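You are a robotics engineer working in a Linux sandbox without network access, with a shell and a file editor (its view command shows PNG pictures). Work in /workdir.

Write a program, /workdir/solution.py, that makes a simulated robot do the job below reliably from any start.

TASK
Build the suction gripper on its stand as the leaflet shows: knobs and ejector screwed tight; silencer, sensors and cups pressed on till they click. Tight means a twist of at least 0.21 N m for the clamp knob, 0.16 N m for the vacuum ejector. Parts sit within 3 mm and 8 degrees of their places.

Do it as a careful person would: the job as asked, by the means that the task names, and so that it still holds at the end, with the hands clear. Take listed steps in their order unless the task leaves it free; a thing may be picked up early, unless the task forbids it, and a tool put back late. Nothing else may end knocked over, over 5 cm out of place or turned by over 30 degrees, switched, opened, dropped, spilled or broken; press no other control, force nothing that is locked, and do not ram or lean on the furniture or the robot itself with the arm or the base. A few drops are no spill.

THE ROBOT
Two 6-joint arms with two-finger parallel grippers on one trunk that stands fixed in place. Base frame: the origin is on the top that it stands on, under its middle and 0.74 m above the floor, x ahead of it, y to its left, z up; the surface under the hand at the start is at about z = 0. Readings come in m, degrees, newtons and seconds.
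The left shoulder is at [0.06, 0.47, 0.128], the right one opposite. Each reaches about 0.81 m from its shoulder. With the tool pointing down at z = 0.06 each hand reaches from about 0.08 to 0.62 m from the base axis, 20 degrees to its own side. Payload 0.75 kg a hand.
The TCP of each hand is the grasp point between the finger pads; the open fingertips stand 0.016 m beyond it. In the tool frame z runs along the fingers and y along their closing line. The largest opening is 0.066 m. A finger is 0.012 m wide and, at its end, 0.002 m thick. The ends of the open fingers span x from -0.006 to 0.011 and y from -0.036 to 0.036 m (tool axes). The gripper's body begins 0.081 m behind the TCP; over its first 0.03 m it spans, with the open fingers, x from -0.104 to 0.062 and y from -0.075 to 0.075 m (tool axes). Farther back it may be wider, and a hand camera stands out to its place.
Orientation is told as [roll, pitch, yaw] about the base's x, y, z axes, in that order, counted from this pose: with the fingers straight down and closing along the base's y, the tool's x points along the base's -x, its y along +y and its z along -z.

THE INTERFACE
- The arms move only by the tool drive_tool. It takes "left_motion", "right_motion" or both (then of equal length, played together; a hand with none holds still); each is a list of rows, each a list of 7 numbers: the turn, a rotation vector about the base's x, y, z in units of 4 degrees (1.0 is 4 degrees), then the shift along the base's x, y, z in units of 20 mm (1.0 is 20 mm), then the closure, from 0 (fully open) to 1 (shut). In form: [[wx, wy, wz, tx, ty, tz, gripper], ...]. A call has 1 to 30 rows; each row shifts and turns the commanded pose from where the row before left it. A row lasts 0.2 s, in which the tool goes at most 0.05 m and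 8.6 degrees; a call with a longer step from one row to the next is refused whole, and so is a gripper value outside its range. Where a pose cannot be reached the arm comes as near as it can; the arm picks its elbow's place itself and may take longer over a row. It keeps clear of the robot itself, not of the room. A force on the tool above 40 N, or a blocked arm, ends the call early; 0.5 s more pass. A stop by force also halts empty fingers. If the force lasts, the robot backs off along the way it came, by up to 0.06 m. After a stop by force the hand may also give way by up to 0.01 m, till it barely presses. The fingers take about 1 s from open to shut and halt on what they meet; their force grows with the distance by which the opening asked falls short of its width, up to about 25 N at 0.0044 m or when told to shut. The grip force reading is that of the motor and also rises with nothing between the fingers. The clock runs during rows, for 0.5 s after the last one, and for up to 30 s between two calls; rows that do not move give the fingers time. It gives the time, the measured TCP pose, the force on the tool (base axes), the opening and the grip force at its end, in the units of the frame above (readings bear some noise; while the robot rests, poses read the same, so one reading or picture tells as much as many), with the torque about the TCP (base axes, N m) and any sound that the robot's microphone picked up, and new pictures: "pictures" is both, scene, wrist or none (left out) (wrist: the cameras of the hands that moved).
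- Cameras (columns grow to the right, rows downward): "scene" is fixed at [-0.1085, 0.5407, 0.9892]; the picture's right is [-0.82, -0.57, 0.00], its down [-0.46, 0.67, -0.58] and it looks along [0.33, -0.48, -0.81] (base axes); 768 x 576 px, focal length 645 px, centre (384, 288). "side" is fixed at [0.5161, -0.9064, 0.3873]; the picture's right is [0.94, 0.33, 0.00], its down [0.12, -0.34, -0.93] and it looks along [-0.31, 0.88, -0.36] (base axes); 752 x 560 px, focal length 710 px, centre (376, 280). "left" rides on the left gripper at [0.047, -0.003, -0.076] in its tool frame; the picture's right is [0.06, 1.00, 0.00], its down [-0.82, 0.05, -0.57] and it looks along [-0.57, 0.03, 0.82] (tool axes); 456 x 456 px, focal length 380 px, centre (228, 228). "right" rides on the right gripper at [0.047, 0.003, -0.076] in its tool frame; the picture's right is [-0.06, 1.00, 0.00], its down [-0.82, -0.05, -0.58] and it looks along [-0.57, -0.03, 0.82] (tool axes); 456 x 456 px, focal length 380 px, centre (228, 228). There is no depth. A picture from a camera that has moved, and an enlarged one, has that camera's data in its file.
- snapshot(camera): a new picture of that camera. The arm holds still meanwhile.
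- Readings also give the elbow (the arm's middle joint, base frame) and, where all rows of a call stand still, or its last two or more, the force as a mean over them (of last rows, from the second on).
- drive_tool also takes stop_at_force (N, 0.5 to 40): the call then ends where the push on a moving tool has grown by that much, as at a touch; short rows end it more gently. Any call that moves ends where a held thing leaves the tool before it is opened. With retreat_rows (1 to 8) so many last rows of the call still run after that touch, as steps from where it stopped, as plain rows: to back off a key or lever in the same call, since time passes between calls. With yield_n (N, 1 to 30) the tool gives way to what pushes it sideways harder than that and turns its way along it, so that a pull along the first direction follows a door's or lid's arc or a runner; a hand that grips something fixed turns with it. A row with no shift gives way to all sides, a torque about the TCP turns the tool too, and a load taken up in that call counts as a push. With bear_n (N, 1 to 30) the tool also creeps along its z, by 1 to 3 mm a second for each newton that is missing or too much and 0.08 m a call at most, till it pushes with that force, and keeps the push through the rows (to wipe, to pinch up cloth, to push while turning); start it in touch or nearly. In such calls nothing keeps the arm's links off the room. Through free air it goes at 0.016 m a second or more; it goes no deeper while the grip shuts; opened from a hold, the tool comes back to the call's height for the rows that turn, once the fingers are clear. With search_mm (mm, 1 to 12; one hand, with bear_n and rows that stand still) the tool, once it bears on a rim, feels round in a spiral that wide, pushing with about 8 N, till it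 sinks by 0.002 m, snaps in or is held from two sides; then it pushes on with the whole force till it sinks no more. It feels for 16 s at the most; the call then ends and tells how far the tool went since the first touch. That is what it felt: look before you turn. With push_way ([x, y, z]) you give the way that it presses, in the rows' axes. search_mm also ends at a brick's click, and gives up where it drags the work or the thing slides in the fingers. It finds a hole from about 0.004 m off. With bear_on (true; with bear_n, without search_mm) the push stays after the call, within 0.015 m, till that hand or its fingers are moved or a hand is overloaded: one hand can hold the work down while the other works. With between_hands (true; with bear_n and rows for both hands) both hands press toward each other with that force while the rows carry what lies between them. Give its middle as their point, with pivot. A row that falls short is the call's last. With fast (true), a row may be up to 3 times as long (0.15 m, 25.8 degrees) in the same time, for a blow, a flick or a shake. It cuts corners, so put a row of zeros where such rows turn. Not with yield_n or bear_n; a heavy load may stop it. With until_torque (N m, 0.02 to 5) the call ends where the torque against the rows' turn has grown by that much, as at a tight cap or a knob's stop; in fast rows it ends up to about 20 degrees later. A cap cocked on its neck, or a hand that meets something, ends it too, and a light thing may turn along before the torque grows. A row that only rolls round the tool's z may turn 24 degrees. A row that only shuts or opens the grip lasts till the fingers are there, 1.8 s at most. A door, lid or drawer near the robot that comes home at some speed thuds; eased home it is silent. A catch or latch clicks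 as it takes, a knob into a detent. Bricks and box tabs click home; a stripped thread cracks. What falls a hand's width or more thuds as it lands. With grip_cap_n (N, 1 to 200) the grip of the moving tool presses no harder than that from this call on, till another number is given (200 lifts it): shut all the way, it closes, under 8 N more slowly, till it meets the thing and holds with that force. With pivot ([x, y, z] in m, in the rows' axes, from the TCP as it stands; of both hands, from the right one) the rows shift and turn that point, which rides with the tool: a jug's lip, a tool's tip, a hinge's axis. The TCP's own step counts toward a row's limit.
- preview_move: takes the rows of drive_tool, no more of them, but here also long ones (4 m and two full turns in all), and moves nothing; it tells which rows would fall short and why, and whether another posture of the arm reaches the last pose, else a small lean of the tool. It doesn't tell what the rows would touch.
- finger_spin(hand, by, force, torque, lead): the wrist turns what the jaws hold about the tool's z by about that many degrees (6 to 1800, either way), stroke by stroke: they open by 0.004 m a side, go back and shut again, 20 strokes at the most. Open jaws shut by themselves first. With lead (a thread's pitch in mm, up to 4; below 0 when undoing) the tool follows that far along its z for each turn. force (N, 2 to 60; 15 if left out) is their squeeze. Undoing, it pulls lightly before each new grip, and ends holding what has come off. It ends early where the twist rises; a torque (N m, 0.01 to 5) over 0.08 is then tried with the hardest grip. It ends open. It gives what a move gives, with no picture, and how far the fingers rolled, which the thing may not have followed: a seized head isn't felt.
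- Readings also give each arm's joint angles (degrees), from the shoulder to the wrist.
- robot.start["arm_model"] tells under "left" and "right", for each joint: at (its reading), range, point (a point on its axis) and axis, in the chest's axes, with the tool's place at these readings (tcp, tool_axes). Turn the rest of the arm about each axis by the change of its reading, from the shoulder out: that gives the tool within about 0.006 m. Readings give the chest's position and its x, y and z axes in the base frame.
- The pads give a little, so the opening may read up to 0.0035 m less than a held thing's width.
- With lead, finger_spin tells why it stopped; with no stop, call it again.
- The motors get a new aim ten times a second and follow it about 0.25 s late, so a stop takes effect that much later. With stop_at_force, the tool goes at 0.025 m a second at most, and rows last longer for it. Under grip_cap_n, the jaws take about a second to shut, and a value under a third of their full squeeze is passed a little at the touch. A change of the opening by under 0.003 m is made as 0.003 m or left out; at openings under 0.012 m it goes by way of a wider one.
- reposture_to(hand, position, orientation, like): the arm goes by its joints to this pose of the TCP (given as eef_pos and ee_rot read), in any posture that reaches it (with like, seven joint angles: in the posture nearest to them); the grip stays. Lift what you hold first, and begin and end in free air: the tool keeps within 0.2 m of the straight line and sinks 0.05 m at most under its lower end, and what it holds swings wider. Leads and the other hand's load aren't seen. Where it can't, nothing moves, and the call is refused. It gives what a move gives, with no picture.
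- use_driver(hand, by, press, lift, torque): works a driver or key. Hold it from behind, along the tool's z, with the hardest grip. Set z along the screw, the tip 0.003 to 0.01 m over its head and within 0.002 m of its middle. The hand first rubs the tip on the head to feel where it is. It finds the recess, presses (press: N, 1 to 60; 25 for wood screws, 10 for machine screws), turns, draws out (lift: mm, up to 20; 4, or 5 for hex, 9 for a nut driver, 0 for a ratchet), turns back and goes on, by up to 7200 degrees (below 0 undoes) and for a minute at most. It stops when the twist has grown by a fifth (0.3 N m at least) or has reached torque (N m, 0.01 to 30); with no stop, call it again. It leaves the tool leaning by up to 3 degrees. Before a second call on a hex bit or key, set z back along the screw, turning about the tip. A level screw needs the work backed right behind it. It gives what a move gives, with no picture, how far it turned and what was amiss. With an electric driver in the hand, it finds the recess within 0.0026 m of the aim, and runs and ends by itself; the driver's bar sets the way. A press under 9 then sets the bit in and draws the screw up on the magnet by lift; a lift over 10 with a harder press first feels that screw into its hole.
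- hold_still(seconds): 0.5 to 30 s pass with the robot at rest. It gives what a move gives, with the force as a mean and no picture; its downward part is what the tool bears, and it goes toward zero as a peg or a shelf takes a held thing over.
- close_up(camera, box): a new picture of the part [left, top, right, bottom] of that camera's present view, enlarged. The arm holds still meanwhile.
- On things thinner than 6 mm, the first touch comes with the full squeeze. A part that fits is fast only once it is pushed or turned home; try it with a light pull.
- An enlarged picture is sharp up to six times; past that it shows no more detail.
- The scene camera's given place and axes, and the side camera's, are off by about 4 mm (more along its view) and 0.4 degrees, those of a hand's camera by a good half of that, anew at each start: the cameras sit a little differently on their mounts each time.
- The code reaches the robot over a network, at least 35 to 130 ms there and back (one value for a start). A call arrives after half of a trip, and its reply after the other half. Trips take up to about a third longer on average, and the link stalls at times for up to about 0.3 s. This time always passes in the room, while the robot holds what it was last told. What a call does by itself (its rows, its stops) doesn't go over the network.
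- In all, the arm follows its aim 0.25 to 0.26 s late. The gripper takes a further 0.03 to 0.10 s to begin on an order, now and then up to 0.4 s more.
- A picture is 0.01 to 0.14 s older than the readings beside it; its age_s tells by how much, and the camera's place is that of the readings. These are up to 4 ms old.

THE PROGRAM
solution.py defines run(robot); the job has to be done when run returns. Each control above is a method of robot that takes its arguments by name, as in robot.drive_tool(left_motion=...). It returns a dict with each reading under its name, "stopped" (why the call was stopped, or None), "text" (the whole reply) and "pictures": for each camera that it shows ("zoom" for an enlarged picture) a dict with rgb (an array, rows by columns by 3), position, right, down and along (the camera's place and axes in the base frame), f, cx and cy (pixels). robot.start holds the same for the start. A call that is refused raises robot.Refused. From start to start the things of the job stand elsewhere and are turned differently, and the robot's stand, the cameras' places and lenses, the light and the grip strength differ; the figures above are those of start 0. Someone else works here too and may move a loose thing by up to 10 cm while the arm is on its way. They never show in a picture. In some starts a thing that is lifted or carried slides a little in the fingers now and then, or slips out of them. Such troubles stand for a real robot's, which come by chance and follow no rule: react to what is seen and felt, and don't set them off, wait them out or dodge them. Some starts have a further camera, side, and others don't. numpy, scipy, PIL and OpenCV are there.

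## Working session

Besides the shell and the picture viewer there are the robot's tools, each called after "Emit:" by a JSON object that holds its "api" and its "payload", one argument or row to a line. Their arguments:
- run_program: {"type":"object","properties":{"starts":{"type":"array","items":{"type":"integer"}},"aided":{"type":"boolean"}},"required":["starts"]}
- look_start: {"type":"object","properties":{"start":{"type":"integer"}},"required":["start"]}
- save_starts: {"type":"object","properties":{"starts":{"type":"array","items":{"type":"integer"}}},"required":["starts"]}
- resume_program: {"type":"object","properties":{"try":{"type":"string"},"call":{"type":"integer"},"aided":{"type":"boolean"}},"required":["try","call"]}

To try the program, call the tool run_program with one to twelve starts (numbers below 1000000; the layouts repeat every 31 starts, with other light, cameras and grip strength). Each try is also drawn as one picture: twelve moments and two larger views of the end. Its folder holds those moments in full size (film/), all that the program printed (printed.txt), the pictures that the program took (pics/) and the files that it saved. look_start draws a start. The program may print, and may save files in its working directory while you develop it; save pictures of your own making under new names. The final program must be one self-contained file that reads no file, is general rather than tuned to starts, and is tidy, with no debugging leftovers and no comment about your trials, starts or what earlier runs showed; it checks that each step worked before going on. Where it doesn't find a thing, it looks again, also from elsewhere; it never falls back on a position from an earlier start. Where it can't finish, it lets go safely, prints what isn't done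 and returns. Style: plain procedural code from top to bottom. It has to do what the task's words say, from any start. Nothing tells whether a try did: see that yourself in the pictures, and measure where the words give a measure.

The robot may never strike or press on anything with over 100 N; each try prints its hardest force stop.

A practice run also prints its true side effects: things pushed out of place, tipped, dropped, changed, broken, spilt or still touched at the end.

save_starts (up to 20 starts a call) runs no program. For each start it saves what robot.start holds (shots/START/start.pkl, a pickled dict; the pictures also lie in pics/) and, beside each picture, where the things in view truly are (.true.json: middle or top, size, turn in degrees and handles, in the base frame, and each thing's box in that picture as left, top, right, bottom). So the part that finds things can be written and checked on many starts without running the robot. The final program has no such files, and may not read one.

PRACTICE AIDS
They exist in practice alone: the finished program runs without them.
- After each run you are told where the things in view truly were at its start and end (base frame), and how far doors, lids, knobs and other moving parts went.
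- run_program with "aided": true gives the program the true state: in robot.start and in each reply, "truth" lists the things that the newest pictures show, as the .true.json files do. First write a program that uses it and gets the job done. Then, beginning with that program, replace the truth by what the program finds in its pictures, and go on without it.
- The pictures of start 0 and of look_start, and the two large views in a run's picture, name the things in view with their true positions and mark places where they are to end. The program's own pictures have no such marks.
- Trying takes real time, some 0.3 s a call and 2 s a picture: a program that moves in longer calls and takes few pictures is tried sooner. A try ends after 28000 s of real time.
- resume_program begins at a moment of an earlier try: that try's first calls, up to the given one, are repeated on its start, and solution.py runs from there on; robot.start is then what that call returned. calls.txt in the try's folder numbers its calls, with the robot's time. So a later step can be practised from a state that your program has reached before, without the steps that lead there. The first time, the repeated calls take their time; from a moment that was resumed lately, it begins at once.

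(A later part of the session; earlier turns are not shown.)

```bash
cd /workdir && cat src/i_find.py
```

```text
# ---------------------------------------------------------------- finding the parts

TABLE_TONE = np.array([0.53, 0.51, 0.44], np.float32)
PLAIN = ("white", "silver", "black")    # colours that other things have too
SURE = 0.55    # the merit from which on a part counts as found
BENCH_LOW, BENCH_HIGH = np.array([-0.12, -0.64]), np.array([0.66, 0.66])


def cover(view, things, colours=None, grow=0.0):
    """The pixels that some placed shapes fill, or their pieces of certain colours."""
    mask = np.zeros(view["free"].shape, np.uint8)
    for model, T in things:
        px, depth = project(view, apply(T, model["hulls"].reshape(-1, 3)))
        for corners, far, paint in zip(px.reshape(-1, 32, 2), depth.reshape(-1, 32), model["colour"]):
            if far.max() > 0.03 and (colours is None or paint in colours):
                hull = cv2.convexHull(np.clip(corners, -20000, 20000).round().astype(np.int32))
                cv2.fillConvexPoly(mask, hull, 1)
                cv2.polylines(mask, [hull], True, 1, 1 + 2 * int(min(grow * view["f"] / far.mean(), 50)))
    return mask > 0


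def arm_shapes(view):
    """Rough shapes of the arms, without the forearm and hand that carry the camera."""
    things = []
    for side, q in view["arms"].items():
        elbow, wrist = apply(S["base"][side], arm_points(q + S["offsets"][side]))
        links = [(SHOULDER[side], elbow, 55), (elbow, wrist, 50), (wrist, forward(side, q)[:3, 3], 110)]
        for a, b, radius in links[:1] if side == view.get("side") else links:
            R = turn(unit(np.cross(EZ, b - a)) * angle(EZ, b - a))
            things.append((shape(rod("robot", -30, np.linalg.norm(b - a) / MM + 30, radius)), pose(a, R)))
    return things


def survey_maps(view):
    """Add to a view where it shows the bench, how far that is, and which pixels have which part's colour."""
    if "paints" in view:
        return
    h, w = view["free"].shape
    v, u = np.mgrid[1.5:h:4, 1.5:w:4]
    ground = on_level(view, np.c_[u.ravel(), v.ravel()], 0.01)
    on_bench = ((ground[:, :2] > BENCH_LOW) & (ground[:, :2] < BENCH_HIGH)).all(1).reshape(u.shape)
    view["far"] = cv2.resize(np.minimum(project(view, ground)[1], 2).reshape(u.shape).astype(np.float32), (w, h))
    view["bench"] = (cv2.resize(on_bench.astype(np.uint8), (w, h)) > 0) & (view["free"] > 0) & ~cover(
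        view, furniture() + arm_shapes(view), grow=0.004)
    rgb = cv2.GaussianBlur(view["rgb"].astype(np.float32) / 255, (0, 0), 0.8)
    bare = (view["bench"] & ~cover(view, fixtures(), grow=0.02))[::4, ::4]
    camera = view.get("side", "scene")
    if bare.mean() > 0.2 and view["far"][::4, ::4][bare].mean() * w / view["f"] > 0.2:
        S["balance"][camera] = TABLE_TONE / np.median(rgb[::4, ::4][bare], axis=0)
    rgb *= S["balance"].get(camera, np.ones(3, np.float32))
    hue, sat, val = cv2.split(cv2.cvtColor(rgb, cv2.COLOR_RGB2HSV))
    cool = rgb[..., 2] / (rgb[..., 0] + 1e-3)
    view["paints"] = {
        "green": (hue > 110) & (hue < 175) & (sat > 0.35) & (val > 0.08),
        "blue": (hue > 195) & (hue < 230) & (sat > 0.42) & (val > 0.15),
        "red": ((hue < 14) | (hue > 345)) & (sat > 0.45) & (val > 0.12),
        "orange": (hue >= 14) & (hue < 34) & (sat > 0.62) & (val > 0.2),
        "yellow": (hue > 39) & (hue < 64) & (sat > 0.55) & (val > 0.12),
        "brass": (hue > 27) & (hue < 58) & (sat > 0.48),
        "white": (val > 0.52) & (sat < 0.2) & (cool > 0.91) & (cool < 1.06),
        "silver": (rgb.min(2) > 0.53) & (sat < 0.2) & (cool > 1.0) & ((cool < 1.13) | (val > 0.75)),
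        "black": (val < 0.36) & ((sat < 0.3) | (val < 0.12)) | (val < 0.46) & (sat < 0.12) & (cool > 0.98)}


def in_the_way(views, model, T, but=()):
    """The shapes that may hide some of a placed shape."""
    things = fixtures() + [placed_shape(p) for p in S["parts"] if all(p is not b for b in but)]
    centres = np.array([apply(place, other["middle"]) for other, place in things])
    room_for = np.array([other["radius"] for other, _ in things]) + model["radius"]
    near = np.zeros(len(things), bool)
    for view in views:
        eye, way = view["T"][:3, 3], apply(T, model["middle"]) - view["T"][:3, 3]
        along = np.clip((centres - eye) @ way / (way @ way), 0, 1)
        near |= np.linalg.norm(centres - eye - along[:, None] * way, axis=1) < room_for
    return [thing for thing, close in zip(things, near) if close]


def unhidden(view, P, others):
    """Which points a view shows, with some placed shapes in the way."""
    seen = in_sight(view, project(view, P)[0])
    for other, place in others:
        back = inv(place)
        seen[seen] = ~hidden(other, apply(back, view["T"][:3, 3]), apply(back, P[seen]))
    return seen


def showing(view, kind, T, others, colour=None):
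    """What share of a part's coloured faces a view should show, and what share of that has their colour."""
    colour = colour or KINDS[kind]["colour"]
    P = KINDS[kind]["spots"][colour]
    P = apply(T, P[~hidden(KINDS[kind]["bulk"], apply(inv(T), view["T"][:3, 3]), P)] * [0.78, 0.78, 1])
    px = project(view, P)[0]
    seen = unhidden(view, P, others)
    u, v = px[seen].round().astype(int).T
    seen[seen] = view["bench"][v, u]
    if not seen.any():
        return 0.0, 0.0
    u, v = px[seen].round().astype(int).T
    return seen.mean(), view["paints"][colour][v, u].mean()


def standing_out(view, kind, T):
    """What share of the pixels just round a part has another colour."""
    body = [(KINDS[kind]["bulk"], T)]
    rim = cover(view, body, grow=0.007) & ~cover(view, body, grow=0.003) & (view["free"] > 0)
    return 1 - view["paints"][KINDS[kind]["colour"]][rim].mean() if rim.any() else 0.0


def lying_belief(kind, T, shift=5.0, lean=1.0):
    """How a part that lies on something may differ from a pose: it can shift and turn, but hardly rise."""
    return belief(apply(T, KINDS[kind]["model"]["middle"]), (shift, shift, 0.8 * lean), (lean, lean, 12))


def guesses(view, kind, blob):
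    """Poses at which a part could give a patch of its colour."""
    K = KINDS[kind]
    v, u = np.nonzero(blob)
    px = u.mean(), v.mean()
    if K["spins"]:
        flat = on_level(view, np.c_[u, v][::3], 0.016)
        way = np.linalg.svd(flat - flat.mean(0), full_matrices=False)[2][0]
        along = (flat - flat.mean(0)) @ way
        half = abs(K["skin"]).max()
        shifts = {round(s / 0.01) * 0.01 for s in (along.min() + half, along.max() - half)}
        return [resting(kind, flat.mean(0) + s * way, np.arctan2(way[1], way[0]) + K["spins"][0] + d * DEG, 0)
                for s in shifts for d in (-10, -5, 0, 5, 10)]
    out = []
    for tilt in K["rests"]:
        level = abs(np.sin(tilt)) < 0.1
        for yaw in np.arange(0, 60, 15 if kind == "knob" else 60) if level else np.arange(0, 360, 20):
            T = resting(kind, on_level(view, px, 0.02)[0], yaw * DEG, tilt)
            for _ in range(2):
                spot = apply(T, K["spots"][K["colour"]].mean(0))
                T = resting(kind, apply(T, K["model"]["middle"]) + on_level(view, px, spot[2])[0] - spot, yaw * DEG, tilt)
            out.append(T)
    return out


def judge(view, kind, T, others, lean=1.0):
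    """Fit a part to a view. Gives a part, with a merit (0 to 1) for how well the picture bears it out."""
    model = KINDS[kind]["model"]
    T, agree, count, _ = fit([view], model, T, lying_belief(kind, T, lean=lean), others)
    share, colour = showing(view, kind, T, others)
    plain = KINDS[kind]["colour"] in PLAIN
    colour = min(1.0, (3.5 if plain else 2) * colour)
    colour *= np.clip((standing_out(view, kind, T) - 0.3) / (0.3 if kind == "knob" else 0.6), 0, 1)
    if kind in ("ejector", "sensor", "knob"):
        shown, brass = showing(view, kind, T, others, "brass")
        colour *= 1 - 0.5 * min(1.0, 3 * shown) * max(0.0, 1 - 3 * brass)
    merit = (1.3 * agree - 0.2 if plain else 0.3 + 0.7 * agree) * colour * min(1.0, 1.5 * share) * min(1.0, count / 24)
    return {"kind": kind, "T": T, "merit": merit, "evidence": (agree - 0.3) * count * colour,
            "grain": np.linalg.norm(T[:3, 3] - view["T"][:3, 3]) / view["f"] / max(share, 0.1),
            "seated": False, "fast": False}


def identify(view, kind, poses, but=(), tries=3):
    """The best fit from among some guesses."""
    model = KINDS[kind]["model"]
    others = in_the_way([view], model, poses[0], but)
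    slid = []
    for guess in poses:
        radius = (0.011 if kind == "knob" else 0.006) * view["f"] / np.linalg.norm(guess[:3, 3] - view["T"][:3, 3])
        for score, T in slide(view, model, guess, radius):
            centre = apply(T, model["middle"])
            level = on_level(view, project(view, centre)[0], apply(guess, model["middle"])[2])[0]
            slid.append((score, round(tilt_of(T), 1), shifted(T, level - centre)))
    slid.sort(key=lambda s: -s[0])
    firsts = {tilt: k for k, (_, tilt, _) in reversed(list(enumerate(slid)))}
    chosen = [T for k, (score, _, T) in enumerate(slid) if k < tries or (k in firsts.values() and score > 0.6 * slid[0][0])]
    return max((judge(view, kind, T, others) for T in chosen), key=lambda p: p["evidence"], default=None)


def identify_anew(view, part, tries=3):
    """The best fit round a known part's place, whichever way it may lie."""
    kind = part["kind"]
    blob = view["paints"][KINDS[kind]["colour"]] & view["bench"] & cover(view, [placed_shape(part)], grow=0.009)
    return identify(view, kind, [part["T"]] + (guesses(view, kind, blob) if blob.sum() > 30 else []), [part], tries)


def orient(view, part):
    """Settle which end of the silencer has the hole: by the end that faces the camera, else as it was seen before."""
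    T, model = part["T"], KINDS["silencer"]["model"]
    eye = apply(inv(T), view["T"][:3, 3])
    end = 0.024 * EZ * (eye[2] > 0)
    inner, outer = (apply(T, CIRCLE * radius + end) for radius in (0.002, 0.0062))
    plain = abs(unit(eye - end)[2]) > 0.58 and np.linalg.norm(eye) < 0.0009 * view["f"] and part["merit"] > SURE
    if plain and unhidden(view, outer, in_the_way([view], model, T, [part])).all():
        inner, outer = (view["tone"][(*project(view, P)[0].round().astype(int).T[::-1], 0)] for P in (inner, outer))
        dark = np.percentile(inner, 25) < 0.72 * np.median(outer)
        part["hole"] = T[:3, 2] * (-1 if dark == (eye[2] < 0) else 1)
    along = part.get("hole", np.zeros(3)) @ T[:3, 2]
    if along > 0.7:
        part["T"] = T @ pose(0.024 * EZ, rot_y(np.pi))
    elif along > -0.7:
        part.pop("hole", None)


def loose(kind=None):
    return [p for p in others_than() if not p["seated"] and kind in (None, p["kind"])]


def forget(part):
    S["parts"] = [p for p in S["parts"] if p is not part]


def lose(part):
    """Forget a part that is not where it was thought to be, and mark the bench round there for a new look."""
    forget(part)
    far = np.linalg.norm((CELLS - middle(part))[:, :2], axis=1)
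    S["unseen"] = np.maximum(S["unseen"], S["open_cells"] * 6 * np.exp(-(far / 0.11) ** 2))


def overlap(a, b):
    hulls = KINDS[b["kind"]]["bulk"]["hulls"]
    inside = (0.5 * (hulls + hulls.mean(1, keepdims=True))).reshape(-1, 3)
    return distance(solids([placed_shape(a)]), apply(b["T"], inside)) < -0.001


def review(view):
    """Improve the loose parts' poses by a closer view, and drop those that are no longer there."""
    for part in loose():
        kind, grain = part["kind"], np.linalg.norm(middle(part) - view["T"][:3, 3]) / view["f"]
        others = in_the_way([view], KINDS[kind]["model"], part["T"], [part])
        share, colour = showing(view, kind, part["T"], others)
        if share < 0.6 or grain > 0.0013 or grain / share > 0.8 * part["grain"] and colour > 0.4 and part["merit"] > 0.68:
            continue
        again = identify(view, kind, [part["T"]], [part])
        if not again or again["merit"] < 0.68:
            again = identify_anew(view, part)
        merit = again["merit"] if again else 0
        if merit > max(0.45, (0.8 if grain / share < part["grain"] else 1.1) * part["merit"]):
            part.update(again)
        elif part["merit"] < SURE and merit < 0.3:
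            forget(part)
        elif merit < 0.1 or merit < 0.3 and grain / share < part["grain"]:
            lose(part)


def detect(view):
    """Bring the list of parts up to date with a view."""
    survey_maps(view)
    review(view)
    for kind in ("cross arm", "cup", "ejector", "sensor", "spring", "spine", "silencer", "knob"):
        K = KINDS[kind]
        most = K["count"] + (K["colour"] not in PLAIN)    # a part that was moved is known twice for a while
        known = cover(view, [placed_shape(p) for p in S["parts"]], grow=0.003)
        known |= cover(view, fixtures(), (K["colour"], "steel", "white"), 0.003)
        mask = (view["paints"][K["colour"]] & view["bench"] & ~known & (view["far"] < 0.0014 * view["f"]))
        mask = cv2.morphologyEx(mask.astype(np.uint8), cv2.MORPH_CLOSE, np.ones((3, 3), np.uint8))
        for _ in range(K["count"] + 3):
            if sum(p["kind"] == kind and p["merit"] > SURE + 0.1 for p in S["parts"]) >= most:
                break
            thick = cv2.distanceTransform(mask, cv2.DIST_L2, 3) * view["far"] / view["f"]
            v, u = np.unravel_index(thick.argmax(), thick.shape)
            if thick[v, u] < 0.2 * K["width"]:
                break
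            labels = cv2.connectedComponents(mask)[1]
            blob = np.zeros_like(mask)
            cv2.circle(blob, (int(u), int(v)), int(K["model"]["radius"] * 1.2 * view["f"] / view["far"][v, u]), 1, -1)
            blob = (labels == labels[v, u]) & ((blob > 0) | bool(K["spins"]))
            part = identify(view, kind, guesses(view, kind, blob))
            mask[blob] = 0
            if part and part["merit"] > 0.4:
                rivals = [p for p in S["parts"] if overlap(p, part) or overlap(part, p)]
                if all(any(p is q for q in loose()) and p["merit"] < part["merit"] for p in rivals):
                    for rival in rivals:
                        forget(rival)
                    S["parts"].append(part)
                    mask[cover(view, [placed_shape(part)], grow=0.003)] = 0
    for part in loose("silencer"):
        orient(view, part)
```

```bash
cd /workdir && cat src/k_plan.py src/l_pick.py
```

```text
# ---------------------------------------------------------------- choosing grasps

# The leaflet's steps: the kind of part, the step that carries it (None: the stand) and its place there (mm).
STEPS = ([("spine", None, (0, 0, 36))]
         + [("cross arm", 0, (0, 85 * s, 20)) for s in PAIR] + [("knob", 0, (0, 85 * s, 32)) for s in PAIR]
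         + [("ejector", 0, (0, 0, 20)), ("silencer", 5, (0, 0, 30))] + [("sensor", 0, (0, 44 * s, 9)) for s in PAIR]
         + [(kind, arm, (58 * s, 0, z)) for kind, z in (("spring", 16), ("cup", 43)) for arm in (1, 2) for s in PAIR])
SCREWED, PRESSED = ("knob", "ejector"), ("silencer", "sensor", "cup")
SPOTS = np.array([(x, y, 0) for x in np.arange(0.07, 0.52, 0.02) for y in np.arange(-0.46, 0.47, 0.02)])
RELAY = 3.0    # the cost of setting a part down and taking it again, against that of an awkward grasp


def seat_pose(step):
    _, carrier, place = STEPS[step]
    under = S["stand"] if carrier is None else S["built"][carrier]["T"] if carrier in S["built"] else seat_pose(carrier)
    return under @ pose(np.array(place) * MM)


def still_to_come():
    return [{"kind": STEPS[step][0], "T": seat_pose(step)} for step in range(len(STEPS)) if step not in S["built"]]


def hold_pose(kind, hold, spin=0.0):
    """A part's pose in the tool's frame."""
    lean, height, depth, swivel = hold
    across = 0 if kind in SCREWED and lean == 0 else 3.8 * MM
    return pose((across, 0, 0.016 - depth), rot_z(swivel) @ rot_y(np.pi - lean) @ rot_z(spin)) @ pose((0, 0, -height))


def endways(in_hand):
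    return abs(in_hand[1, 2]) > 0.7


def span(kind, in_hand):
    """A part's width between the fingers."""
    if endways(in_hand):
        return np.ptp(KINDS[kind]["skin"][:, 2])
    by_neck = kind == "cup" and apply(inv(in_hand), [0.004, 0, 0.012])[2] < 0.009
    return 0.018 if by_neck else KINDS[kind]["width"]


def levelled(kind, T):
    """The same pose of a round part, turned about its axis till its y is level."""
    if KINDS[kind]["spins"] or tilt_of(T) < 0.2 or tilt_of(T) > np.pi - 0.2:
        return T
    return pose(T[:3, 3], rot_z(np.arctan2(T[1, 2], T[0, 2])) @ rot_y(tilt_of(T)))


def spins_of(kind, T, hold):
    """The turns about a lying part's axis from which a hold can be taken, each with its cost."""
    if KINDS[kind]["spins"]:
        return [(spin, 0) for spin in KINDS[kind]["spins"]]
    if abs(T[2, 2]) > 0.98:
        return [(spin * DEG, 0) for spin in range(0, 360, 60 if kind == "knob" else 15)]
    cants = (0, 25, -25) if hold in KINDS[kind]["spare"] else (0,)
    return [((spin + cant) * DEG, abs(cant) / 40) for spin in (0, 180) for cant in cants]


def lowest(kind, T):
    return apply(T, KINDS[kind]["skin"])[:, 2].min()


def hand_cost(space, side, T, widths, floor, rise=0.03, graze=0.0):
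    """How awkward it is to have the hand at a pose and to get there, and the best opening; None if it can't be.
    The fingers' sloping backs may graze things by so much."""
    q = reach(side, T)
    if q is None or reach(side, shifted(T, rise * EZ)) is None or reach(side, backed(T, 0.05)) is None:
        return None
    if apply(T, finger_points(widths[0]))[:, 2].min() < floor + 0.4 * MM:
        return None
    body = min(body_gap(space, side, T, q), body_gap(space, side, backed(T, 0.05), q))
    if body < 0.004:
        return None
    gaps, own = [], min(own_gap(T, widths[-1]), own_gap(backed(T, 0.05), widths[-1]) + 0.005)
    for width in widths:
        points = np.vstack([apply(backed(T, back), finger_points(width)) for back in (0, 0.018)])
        points[:, 2] = np.maximum(points[:, 2], floor + 0.009)
        gaps.append(min(distance(space, points) + graze, 0.007, 0.3 * own + 0.002))
    if max(gaps) < 0.3 * MM:
        return None
    failed = sum(s == side and alike_poses(T, tried, 0.015, 12 * DEG) for s, tried in S["failed"])
    strain = 4 * failed + max(0, 42 * DEG - q[2]) * 3 + max(0, 35 * DEG - q[4]) * 3 + 0.1 * abs(q[5]) + 0.1 * abs(q[3])
    return 0.002 / max(gaps) + 0.008 / body + strain, widths[int(np.argmax(gaps))]


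def best_pick(space, side, kind, T, hold, near=None):
    """The handiest way to take a lying part by a hold: cost, its pose in the hand and the opening. None if there is none."""
    T = levelled(kind, T)
    floor = lowest(kind, T)
    options = []
    for spin, cost in spins_of(kind, T, hold):
        in_hand = hold_pose(kind, hold, spin)
        widths = np.minimum(span(kind, in_hand) + np.array([15, 10, 6]) * MM, OPEN)
        found = hand_cost(space, side, T @ inv(in_hand), widths, floor, graze=2 * MM * (hold in KINDS[kind]["spare"]))
        if found:
            apart = 0 if near is None else np.linalg.norm(rotvec(near @ in_hand @ inv(T)))
            options.append((found[0] + cost + apart, in_hand, found[1]))
    return min(options, key=lambda o: o[0], default=None)


def best_put(space, side, kind, in_hand, targets, rise=0.03):
    """The handiest of some poses to bring a held part to: cost, that pose and the opening to let go with."""
    options = []
    for T in targets:
        floor = lowest(kind, T)
        found = hand_cost(space, side, T @ inv(in_hand), span(kind, in_hand) + np.array([12, 7]) * MM, floor, rise)
        if found:
            options.append((found[0], T, found[1]))
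    return min(options, key=lambda o: o[0], default=None)


def turned(kind, T):
    """All poses that leave a part the same as at T."""
    return [T @ pose(R=rot_z(a)) for a in ((0, np.pi) if KINDS[kind]["spins"] else np.arange(0, 360, 15) * DEG)]


def alike(kind, T, in_hand):
    """The poses like T in which a held part can be set down."""
    if abs(T[2, 2]) > 0.98:
        return turned(kind, T)
    if endways(in_hand):
        return [T @ pose(R=rot_z(-np.arctan2(in_hand[2, 1], in_hand[2, 0])))]
    closing = in_hand[1, :3]
    return [T @ pose(R=rot_z(a + np.arctan2(closing[0], closing[1]))) for a in (0, np.pi)]


def hold_cost(kind, hold):
    if hold in KINDS[kind]["spare"]:
        return 6 + 2 * hold[3] + 100 * abs(hold[1] - KINDS[kind]["model"]["middle"][2])
    deepest = max(h[2] for h in KINDS[kind]["holds"] if h[:2] == hold[:2])
    return 1.5 * abs(hold[0]) + (0.8 if hold[2] < deepest else 0)


def first_spin(kind):
    return (KINDS[kind]["spins"] or (0,))[0]


def finishes(step):
    """The hands and holds that can bring a part to its seat, each with its cost."""
    kind = STEPS[step][0]
    space, out = room(), []
    for side in SIDES:
        for hold in KINDS[kind]["holds"]:
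            if abs(hold[0]) <= (0 if kind in SCREWED else 61 * DEG):
                put = best_put(space, side, kind, hold_pose(kind, hold, first_spin(kind)), turned(kind, seat_pose(step)),
                               KINDS[kind]["entry"] + 0.025)
                if put:
                    out.append((put[0] + hold_cost(kind, hold), side, hold))
    return sorted(out)


def any_grasp(kind):
    return sorted((hold_cost(kind, hold), side, hold) for side in SIDES for hold in KINDS[kind]["holds"]
                  if abs(hold[0]) <= 61 * DEG)


def best_way(space, kind, T, ends, bar=1e3):
    """The cheapest pick that suits one of some (cost, hand, hold): a plan, or None."""
    best = None
    for cost, side, hold in ends:
        if cost + 0.5 >= (best["cost"] if best else bar):
            break
        pick = best_pick(space, side, kind, T, hold)
        if pick and cost + pick[0] < (best["cost"] if best else bar):
            best = {"cost": cost + pick[0], "side": side, "hold": hold, "in_hand": pick[1], "width": pick[2]}
    return best


def lay_downs(kind, spot, tilt):
    if tilt == 0 and not KINDS[kind]["spins"]:
        return [resting(kind, spot, 0, 0)]
    return [resting(kind, spot, yaw * DEG, tilt) for yaw in range(0, 180 if tilt == 0 else 360, 30)]


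def free_spots(part, sides):
    """Clear places on the table that the given hands reach, the handiest first."""
    space = room(part, more=still_to_come())
    wanted = KINDS[part["kind"]]["width"] / 2 + 0.035
    out = []
    for spot in SPOTS:
        far = [np.linalg.norm((spot - SHOULDER[side])[:2]) for side in sides]
        if max(far) < 0.66 and min(far) > 0.24:
            gap = distance(space, spot[None] + 0.008 * EZ, far=wanted)
            if gap > wanted - 0.022:
                out.append((40 * (wanted - gap) + sum(12 * max(0, f - 0.5) for f in far)
                            + np.linalg.norm(spot - middle(part)) + np.linalg.norm(spot - S["stand"][:3, 3]), spot))
    return [spot for _, spot in sorted(out, key=lambda o: o[0])]


def best_relay(part, ends, bar=1e3):
    """The cheapest way to set a part down where one of some (cost, hand, hold) can take it: a plan, or None."""
    kind = part["kind"]
    here, clear, later = room(), room(part), room(part, more=still_to_come())
    picks = []
    for group in ("holds", "spare"):
        if not picks or picks[0][0] > 3.5:
            found = [(side, hold, best_pick(here, side, kind, part["T"], hold)) for side in SIDES for hold in KINDS[kind][group]]
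            picks += [(pick[0] + 0.4 * hold_cost(kind, hold), side, hold, pick) for side, hold, pick in found if pick]
            picks.sort(key=lambda p: p[0])
    best = None
    for tilt in ([0.0] if 0 in KINDS[kind]["rests"] else []) + ([np.pi / 2] if not KINDS[kind]["spins"] else []):
        for giver, taker in {(p[1], e[1]) for p in picks for e in ends}:
            tried, hits = [], 0
            for spot in free_spots(part, {giver, taker}):
                if hits >= 2 or len(tried) >= 14:
                    break
                if any(np.linalg.norm(spot - other) < 0.03 for other in tried):
                    continue
                tried.append(spot)
                for T in lay_downs(kind, spot, tilt):
                    limit = (best["cost"] if best else bar) - RELAY - picks[0][0] - 0.5 - tilt
                    if distance(later, apply(T, KINDS[kind]["skin"])) < 0.01:
                        continue
                    then = best_way(later, kind, T, [e for e in ends if e[1] == taker], limit)
                    for cost, side, hold, pick in picks if then else ():
                        put = side == giver and best_put(clear, side, kind, pick[1], alike(kind, T, pick[1]))
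                        if put:
                            hits += 1
                            cost += put[0] + then["cost"] + RELAY + tilt
                            if cost < (best["cost"] if best else bar):
                                best = {"cost": cost, "side": side, "hold": hold, "in_hand": pick[1], "width": pick[2],
                                        "spot": T}
                            break
    return best


def plan_to_clear(part):
    plan = best_relay(part, any_grasp(part["kind"]))
    return plan and dict(plan, part=part)


def plan_to_make_room(shapes, but):
    """A plan that takes away the nearest loose part round some placed shapes, or None."""
    space = solids(shapes)
    gaps = [(distance(space, apply(p["T"], KINDS[p["kind"]]["skin"]), far=0.05), p) for p in loose() if p is not but]
    plans = (plan_to_clear(p) for gap, p in sorted(gaps, key=lambda g: g[0]) if gap < 0.04)
    return next((plan for plan in plans if plan), None)


def plan_for(step):
    """Which part to take for a step, how, and whether to set it down on the way: a plan, or None."""
    kind, ends, space = STEPS[step][0], finishes(step), room()
    if not ends:
        return plan_to_make_room([(KINDS[kind]["bulk"], seat_pose(step))], None)
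    parts = sorted(loose(kind), key=lambda p: -p["merit"])[:sum(p["kind"] == kind for p in still_to_come())]
    best = None
    for part in parts:
        plan = best_way(space, kind, part["T"], ends, best["cost"] if best else 1e3)
        best = dict(plan, part=part) if plan else best
    for goal in (ends, any_grasp(kind)):
        for part in parts:
            if not best or goal is ends and best["cost"] > RELAY + ends[0][0] + 1.7:
                plan = best_relay(part, goal, best["cost"] if best else 1e3)
                best = dict(plan, part=part) if plan else best
    for part in parts:
        best = best or plan_to_make_room([placed_shape(part)], part)
    return best


def hemmed_in(part):
    """Whether a part lies where the growing gripper would cover it or keep the hands from it."""
    kind, later = part["kind"], still_to_come()
    if (abs(apply(inv(S["stand"]), middle(part))[:2]) > (0.14, 0.18)).any() or KINDS[kind]["spins"]:
        return False
    near = distance(solids([placed_shape(p) for p in later]), apply(part["T"], KINDS[kind]["skin"])) < 0.012
    return near or best_way(room(more=later), kind, part["T"], any_grasp(kind), 3.2 + tilt_of(part["T"])) is None

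# ---------------------------------------------------------------- picking up and setting down

HOVER = 0.065


def around(part):
    return middle(part) + KINDS[part["kind"]]["model"]["radius"] * np.vstack([np.eye(3), -np.eye(3)])


def examine(view, part):
    """Find out from an enlarged picture how a loose part lies. Gives the part, or None if it is not there."""
    kind, K = part["kind"], KINDS[part["kind"]]
    before, was = part["T"], middle(part)
    detect(view)
    near = [p for p in loose(kind) if np.linalg.norm(middle(p) - was) < 0.03]
    if not near:
        return None
    part = min(near, key=lambda p: np.linalg.norm(middle(p) - was))
    views = [view]
    if not K["spins"]:
        views = [zoom(view, around(part))]
        views.insert(0, halved(views[0]))
        survey_maps(views[0])
    best = identify_anew(views[0], part, tries=6)
    if not best or best["merit"] < 0.4:
        lose(part)
        return None
    others = in_the_way(views, K["model"], best["T"], [part])
    lean = 1.0 if K["spins"] else 3.0
    as_before = shifted(before, middle(best) - was)
    fits = [fit(views, K["model"], T, lying_belief(kind, T, 3, lean), others, (5, 4, 3, 2, 1.5, 1.5))
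            for T in (best["T"], as_before)]
    T, agree = fits[1 if fits[1][1] > fits[0][1] + 0.05 else 0][:2]
    part.update(best, T=T)
    if kind == "silencer":
        orient(views[1], part)
    note('examine', kind, middle(part) * 1000, tilt_of(T) / DEG, 'merit', best["merit"], 'agree', agree, 'moved', (middle(part) - was) * 1000)
    return part


def look_for_hole(part):
    """Look at the lying silencer's ends until it is plain which of them has the hole."""
    heading = np.arctan2(part["T"][1, 2], part["T"][0, 2])
    sides = sorted(SIDES, key=lambda side: np.linalg.norm(SHOULDER[side] - middle(part)) - 0.2 * (side == S["busy"]))
    for side, end in [(side, end) for side in sides for end in ((0, 180), (180,), (0,))]:
        yaws = heading + np.add.outer(end, [0, 15, -15]).ravel() * DEG
        view = look(side, middle(part), (0.17, 0.22, 0.28), yaws, (0.55, 0.45, 0.7))
        part = examine(view, part) if view else part
        if not part or "hole" in part:
            return
    part["hole"] = -part["T"][:3, 2]


def feel(views, side):
    """Measure how the held part sits in the hand. Gives how well the pictures agree."""
    part, tool = S["held"][side], views[0]["tool"]
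    model, mean = KINDS[part["kind"]]["model"], tool @ part["in_hand"]
    centre = apply(tool, [0.004, 0, 0.01])
    prior = belief(centre, (2, 0.6, 1.5), (1.5, 5, 1.5), tool[:3, :3])
    starts = [mean] + [T for pitch in (-14, -7, 0, 7, 14) for _, T in slide(
        views[0], model, nudged(mean, centre, np.r_[0, 0, 0, pitch * DEG * tool[:3, 1]]), 24)]
    fits = [fit(views[:1], model, T, prior, mean=mean) for T in starts]
    ends = KINDS[part["kind"]]["skin"][::20]
    T = max(fits, key=lambda f: f[1] - 14 * np.linalg.norm(apply(f[0], ends) - apply(mean, ends), axis=1).mean())[0]
    T, agree = fit(views, model, T, prior, reaches=(4, 3, 2, 1.5, 1.2), mean=mean)[:2]
    change = inv(tool) @ T @ inv(part["in_hand"])
    note('feel', part["kind"], 'agree', agree, 'shift', (apply(change, [0.004, 0, 0.01]) - [0.004, 0, 0.01]) * 1000, 'turn', rotvec(change) / DEG)
    if agree > 0.4:
        part["in_hand"] = inv(tool) @ T
        update_hands()
    return agree


def close_on(side, part, in_hand, width):
    """From just before a part, go in and shut the fingers on it. True if they hold it."""
    kind, grasp = part["kind"], part["T"] @ inv(in_hand)
    settle(side, backed(grasp, 0.018), 1.5 * MM, tries=2)
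    straight(side, backed(grasp, 0.004), 0.007)
    straight(side, grasp, 0.004)
    settle(side, grasp, 1.0 * MM, tries=3)
    note('grasp miss', miss(side, grasp) * 1000, S["reply"][side + "_force"])
    grip(side, 0)
    note('gripped', opening(side) * 1000, S["reply"][side + "_grasp_force"], miss(side, grasp) * 1000)
    if not -(0.016 if kind == "cup" else 0.006) < opening(side) - span(kind, in_hand) < 0.004 or opening(side) < 0.007:
        S["failed"].append((side, grasp))
        let_go(side, width)
        return False
    off = apply(inv(S["at"][side]) @ grasp, [0, 0, 0.01]) - [0, 0, 0.01]
    part["in_hand"] = shifted(in_hand, off * [1, 0, 1])
    S["held"][side] = part
    update_hands()
    return True


def pick_up(plan):
    """Look at the plan's part from close by and take it. False if it has to be planned anew."""
    side, part = plan["side"], plan["part"]
    kind, model = part["kind"], KINDS[part["kind"]]["model"]
    before = levelled(kind, part["T"]) @ inv(plan["in_hand"])
    S["trying"] = side, before
    view = view_from(side, backed(before, HOVER if reach(side, backed(before, HOVER)) is not None else 0.05))
    part = examine(view, part)
    pick = part and best_pick(room(), side, kind, part["T"], plan["hold"], near=before)
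    if not pick or not alike_poses(levelled(kind, part["T"]) @ inv(pick[1]), before, 0.025, 35 * DEG):
        return False
    _, in_hand, width = pick
    part["T"] = levelled(kind, part["T"])
    grasp = part["T"] @ inv(in_hand)
    set_opening(side, width)
    path = line(side, S["at"][side], backed(grasp, 0.045)) + line(side, backed(grasp, 0.045), backed(grasp, 0.022), 0.012)
    closer = view_after(side, path)
    survey_maps(closer)
    others = in_the_way([closer], model, part["T"], [part])
    T, agree = fit([closer], model, part["T"], lying_belief(kind, part["T"], 2), others)[:2]
    note('closer', agree, (T[:3, 3] - part["T"][:3, 3]) * 1000, showing(closer, kind, T, others))
    if agree < 0.3 or showing(closer, kind, T, others)[1] < 0.1:
        straight(side, backed(grasp, 0.05))
        lose(part)
        return False
    part["T"] = shifted(part["T"], apply(T, model["middle"]) - middle(part))
    if not close_on(side, part, in_hand, width):
        lose(part)
        return False
    feel([view_after(side, way_up(side, 0.03))], side)
    return True


def release_width(side):
    """The opening that frees the held part and keeps the fingers clear of what stands round it."""
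    part, space = S["held"][side], room()
    widths = np.minimum(span(part["kind"], part["in_hand"]) + np.array([12, 9, 6]) * MM, OPEN)
    return max(widths, key=lambda width: min(finger_gap(space, S["at"][side], width), 0.002))


def draw_back(side):
    """Draw the empty hand back along its axis, or upward where it has no room for that. Gives the view from there."""
    here = S["at"][side]
    near = backed(here, 0.025)
    for end in (backed(here, HOVER), backed(here, 0.05), shifted(near, 0.03 * EZ)):
        if reach(side, end, 0) is not None and own_gap(end, opening(side)) > -0.004:
            try:
                return view_after(side, line(side, here, near, 0.01) + line(side, near, end))
            except RuntimeError:
                break
    return view_after(side, way_up(side, 0.05))


def let_go(side, width):
    grip(side, width)
    S["held"][side] = None
    return draw_back(side)


def set_down(side, spot):
    """Lay the held part on the table, as at the pose spot or turned about its axis."""
    part = S["held"][side]
    kind = part["kind"]
    put = best_put(room(), side, kind, part["in_hand"], alike(kind, spot, part["in_hand"]))
    if not put:
        raise RuntimeError("the %s cannot be set down" % kind)
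    _, T, width = put
    view = view_from(side, shifted(T @ inv(part["in_hand"]), 0.03 * EZ))
    feel([view], side)
    detect(view)
    goal = T @ inv(part["in_hand"])
    if distance(solids([placed_shape(p) for p in others_than()]), apply(T, KINDS[kind]["skin"])) < 0.004:
        raise RuntimeError("something lies where the %s was to be set down" % kind)
    straight(side, shifted(goal, 0.006 * EZ), 0.01)
    straight(side, shifted(goal, 0.001 * EZ), 0.004)
    straight(side, shifted(goal, -0.0015 * EZ), 0.003)
    note('down', miss(side, goal) * 1000, S["reply"][side + "_force"])
    view = let_go(side, width)
    part.update(T=T, grain=1.0, hole=-T[:3, 2])
    detect(view)
```

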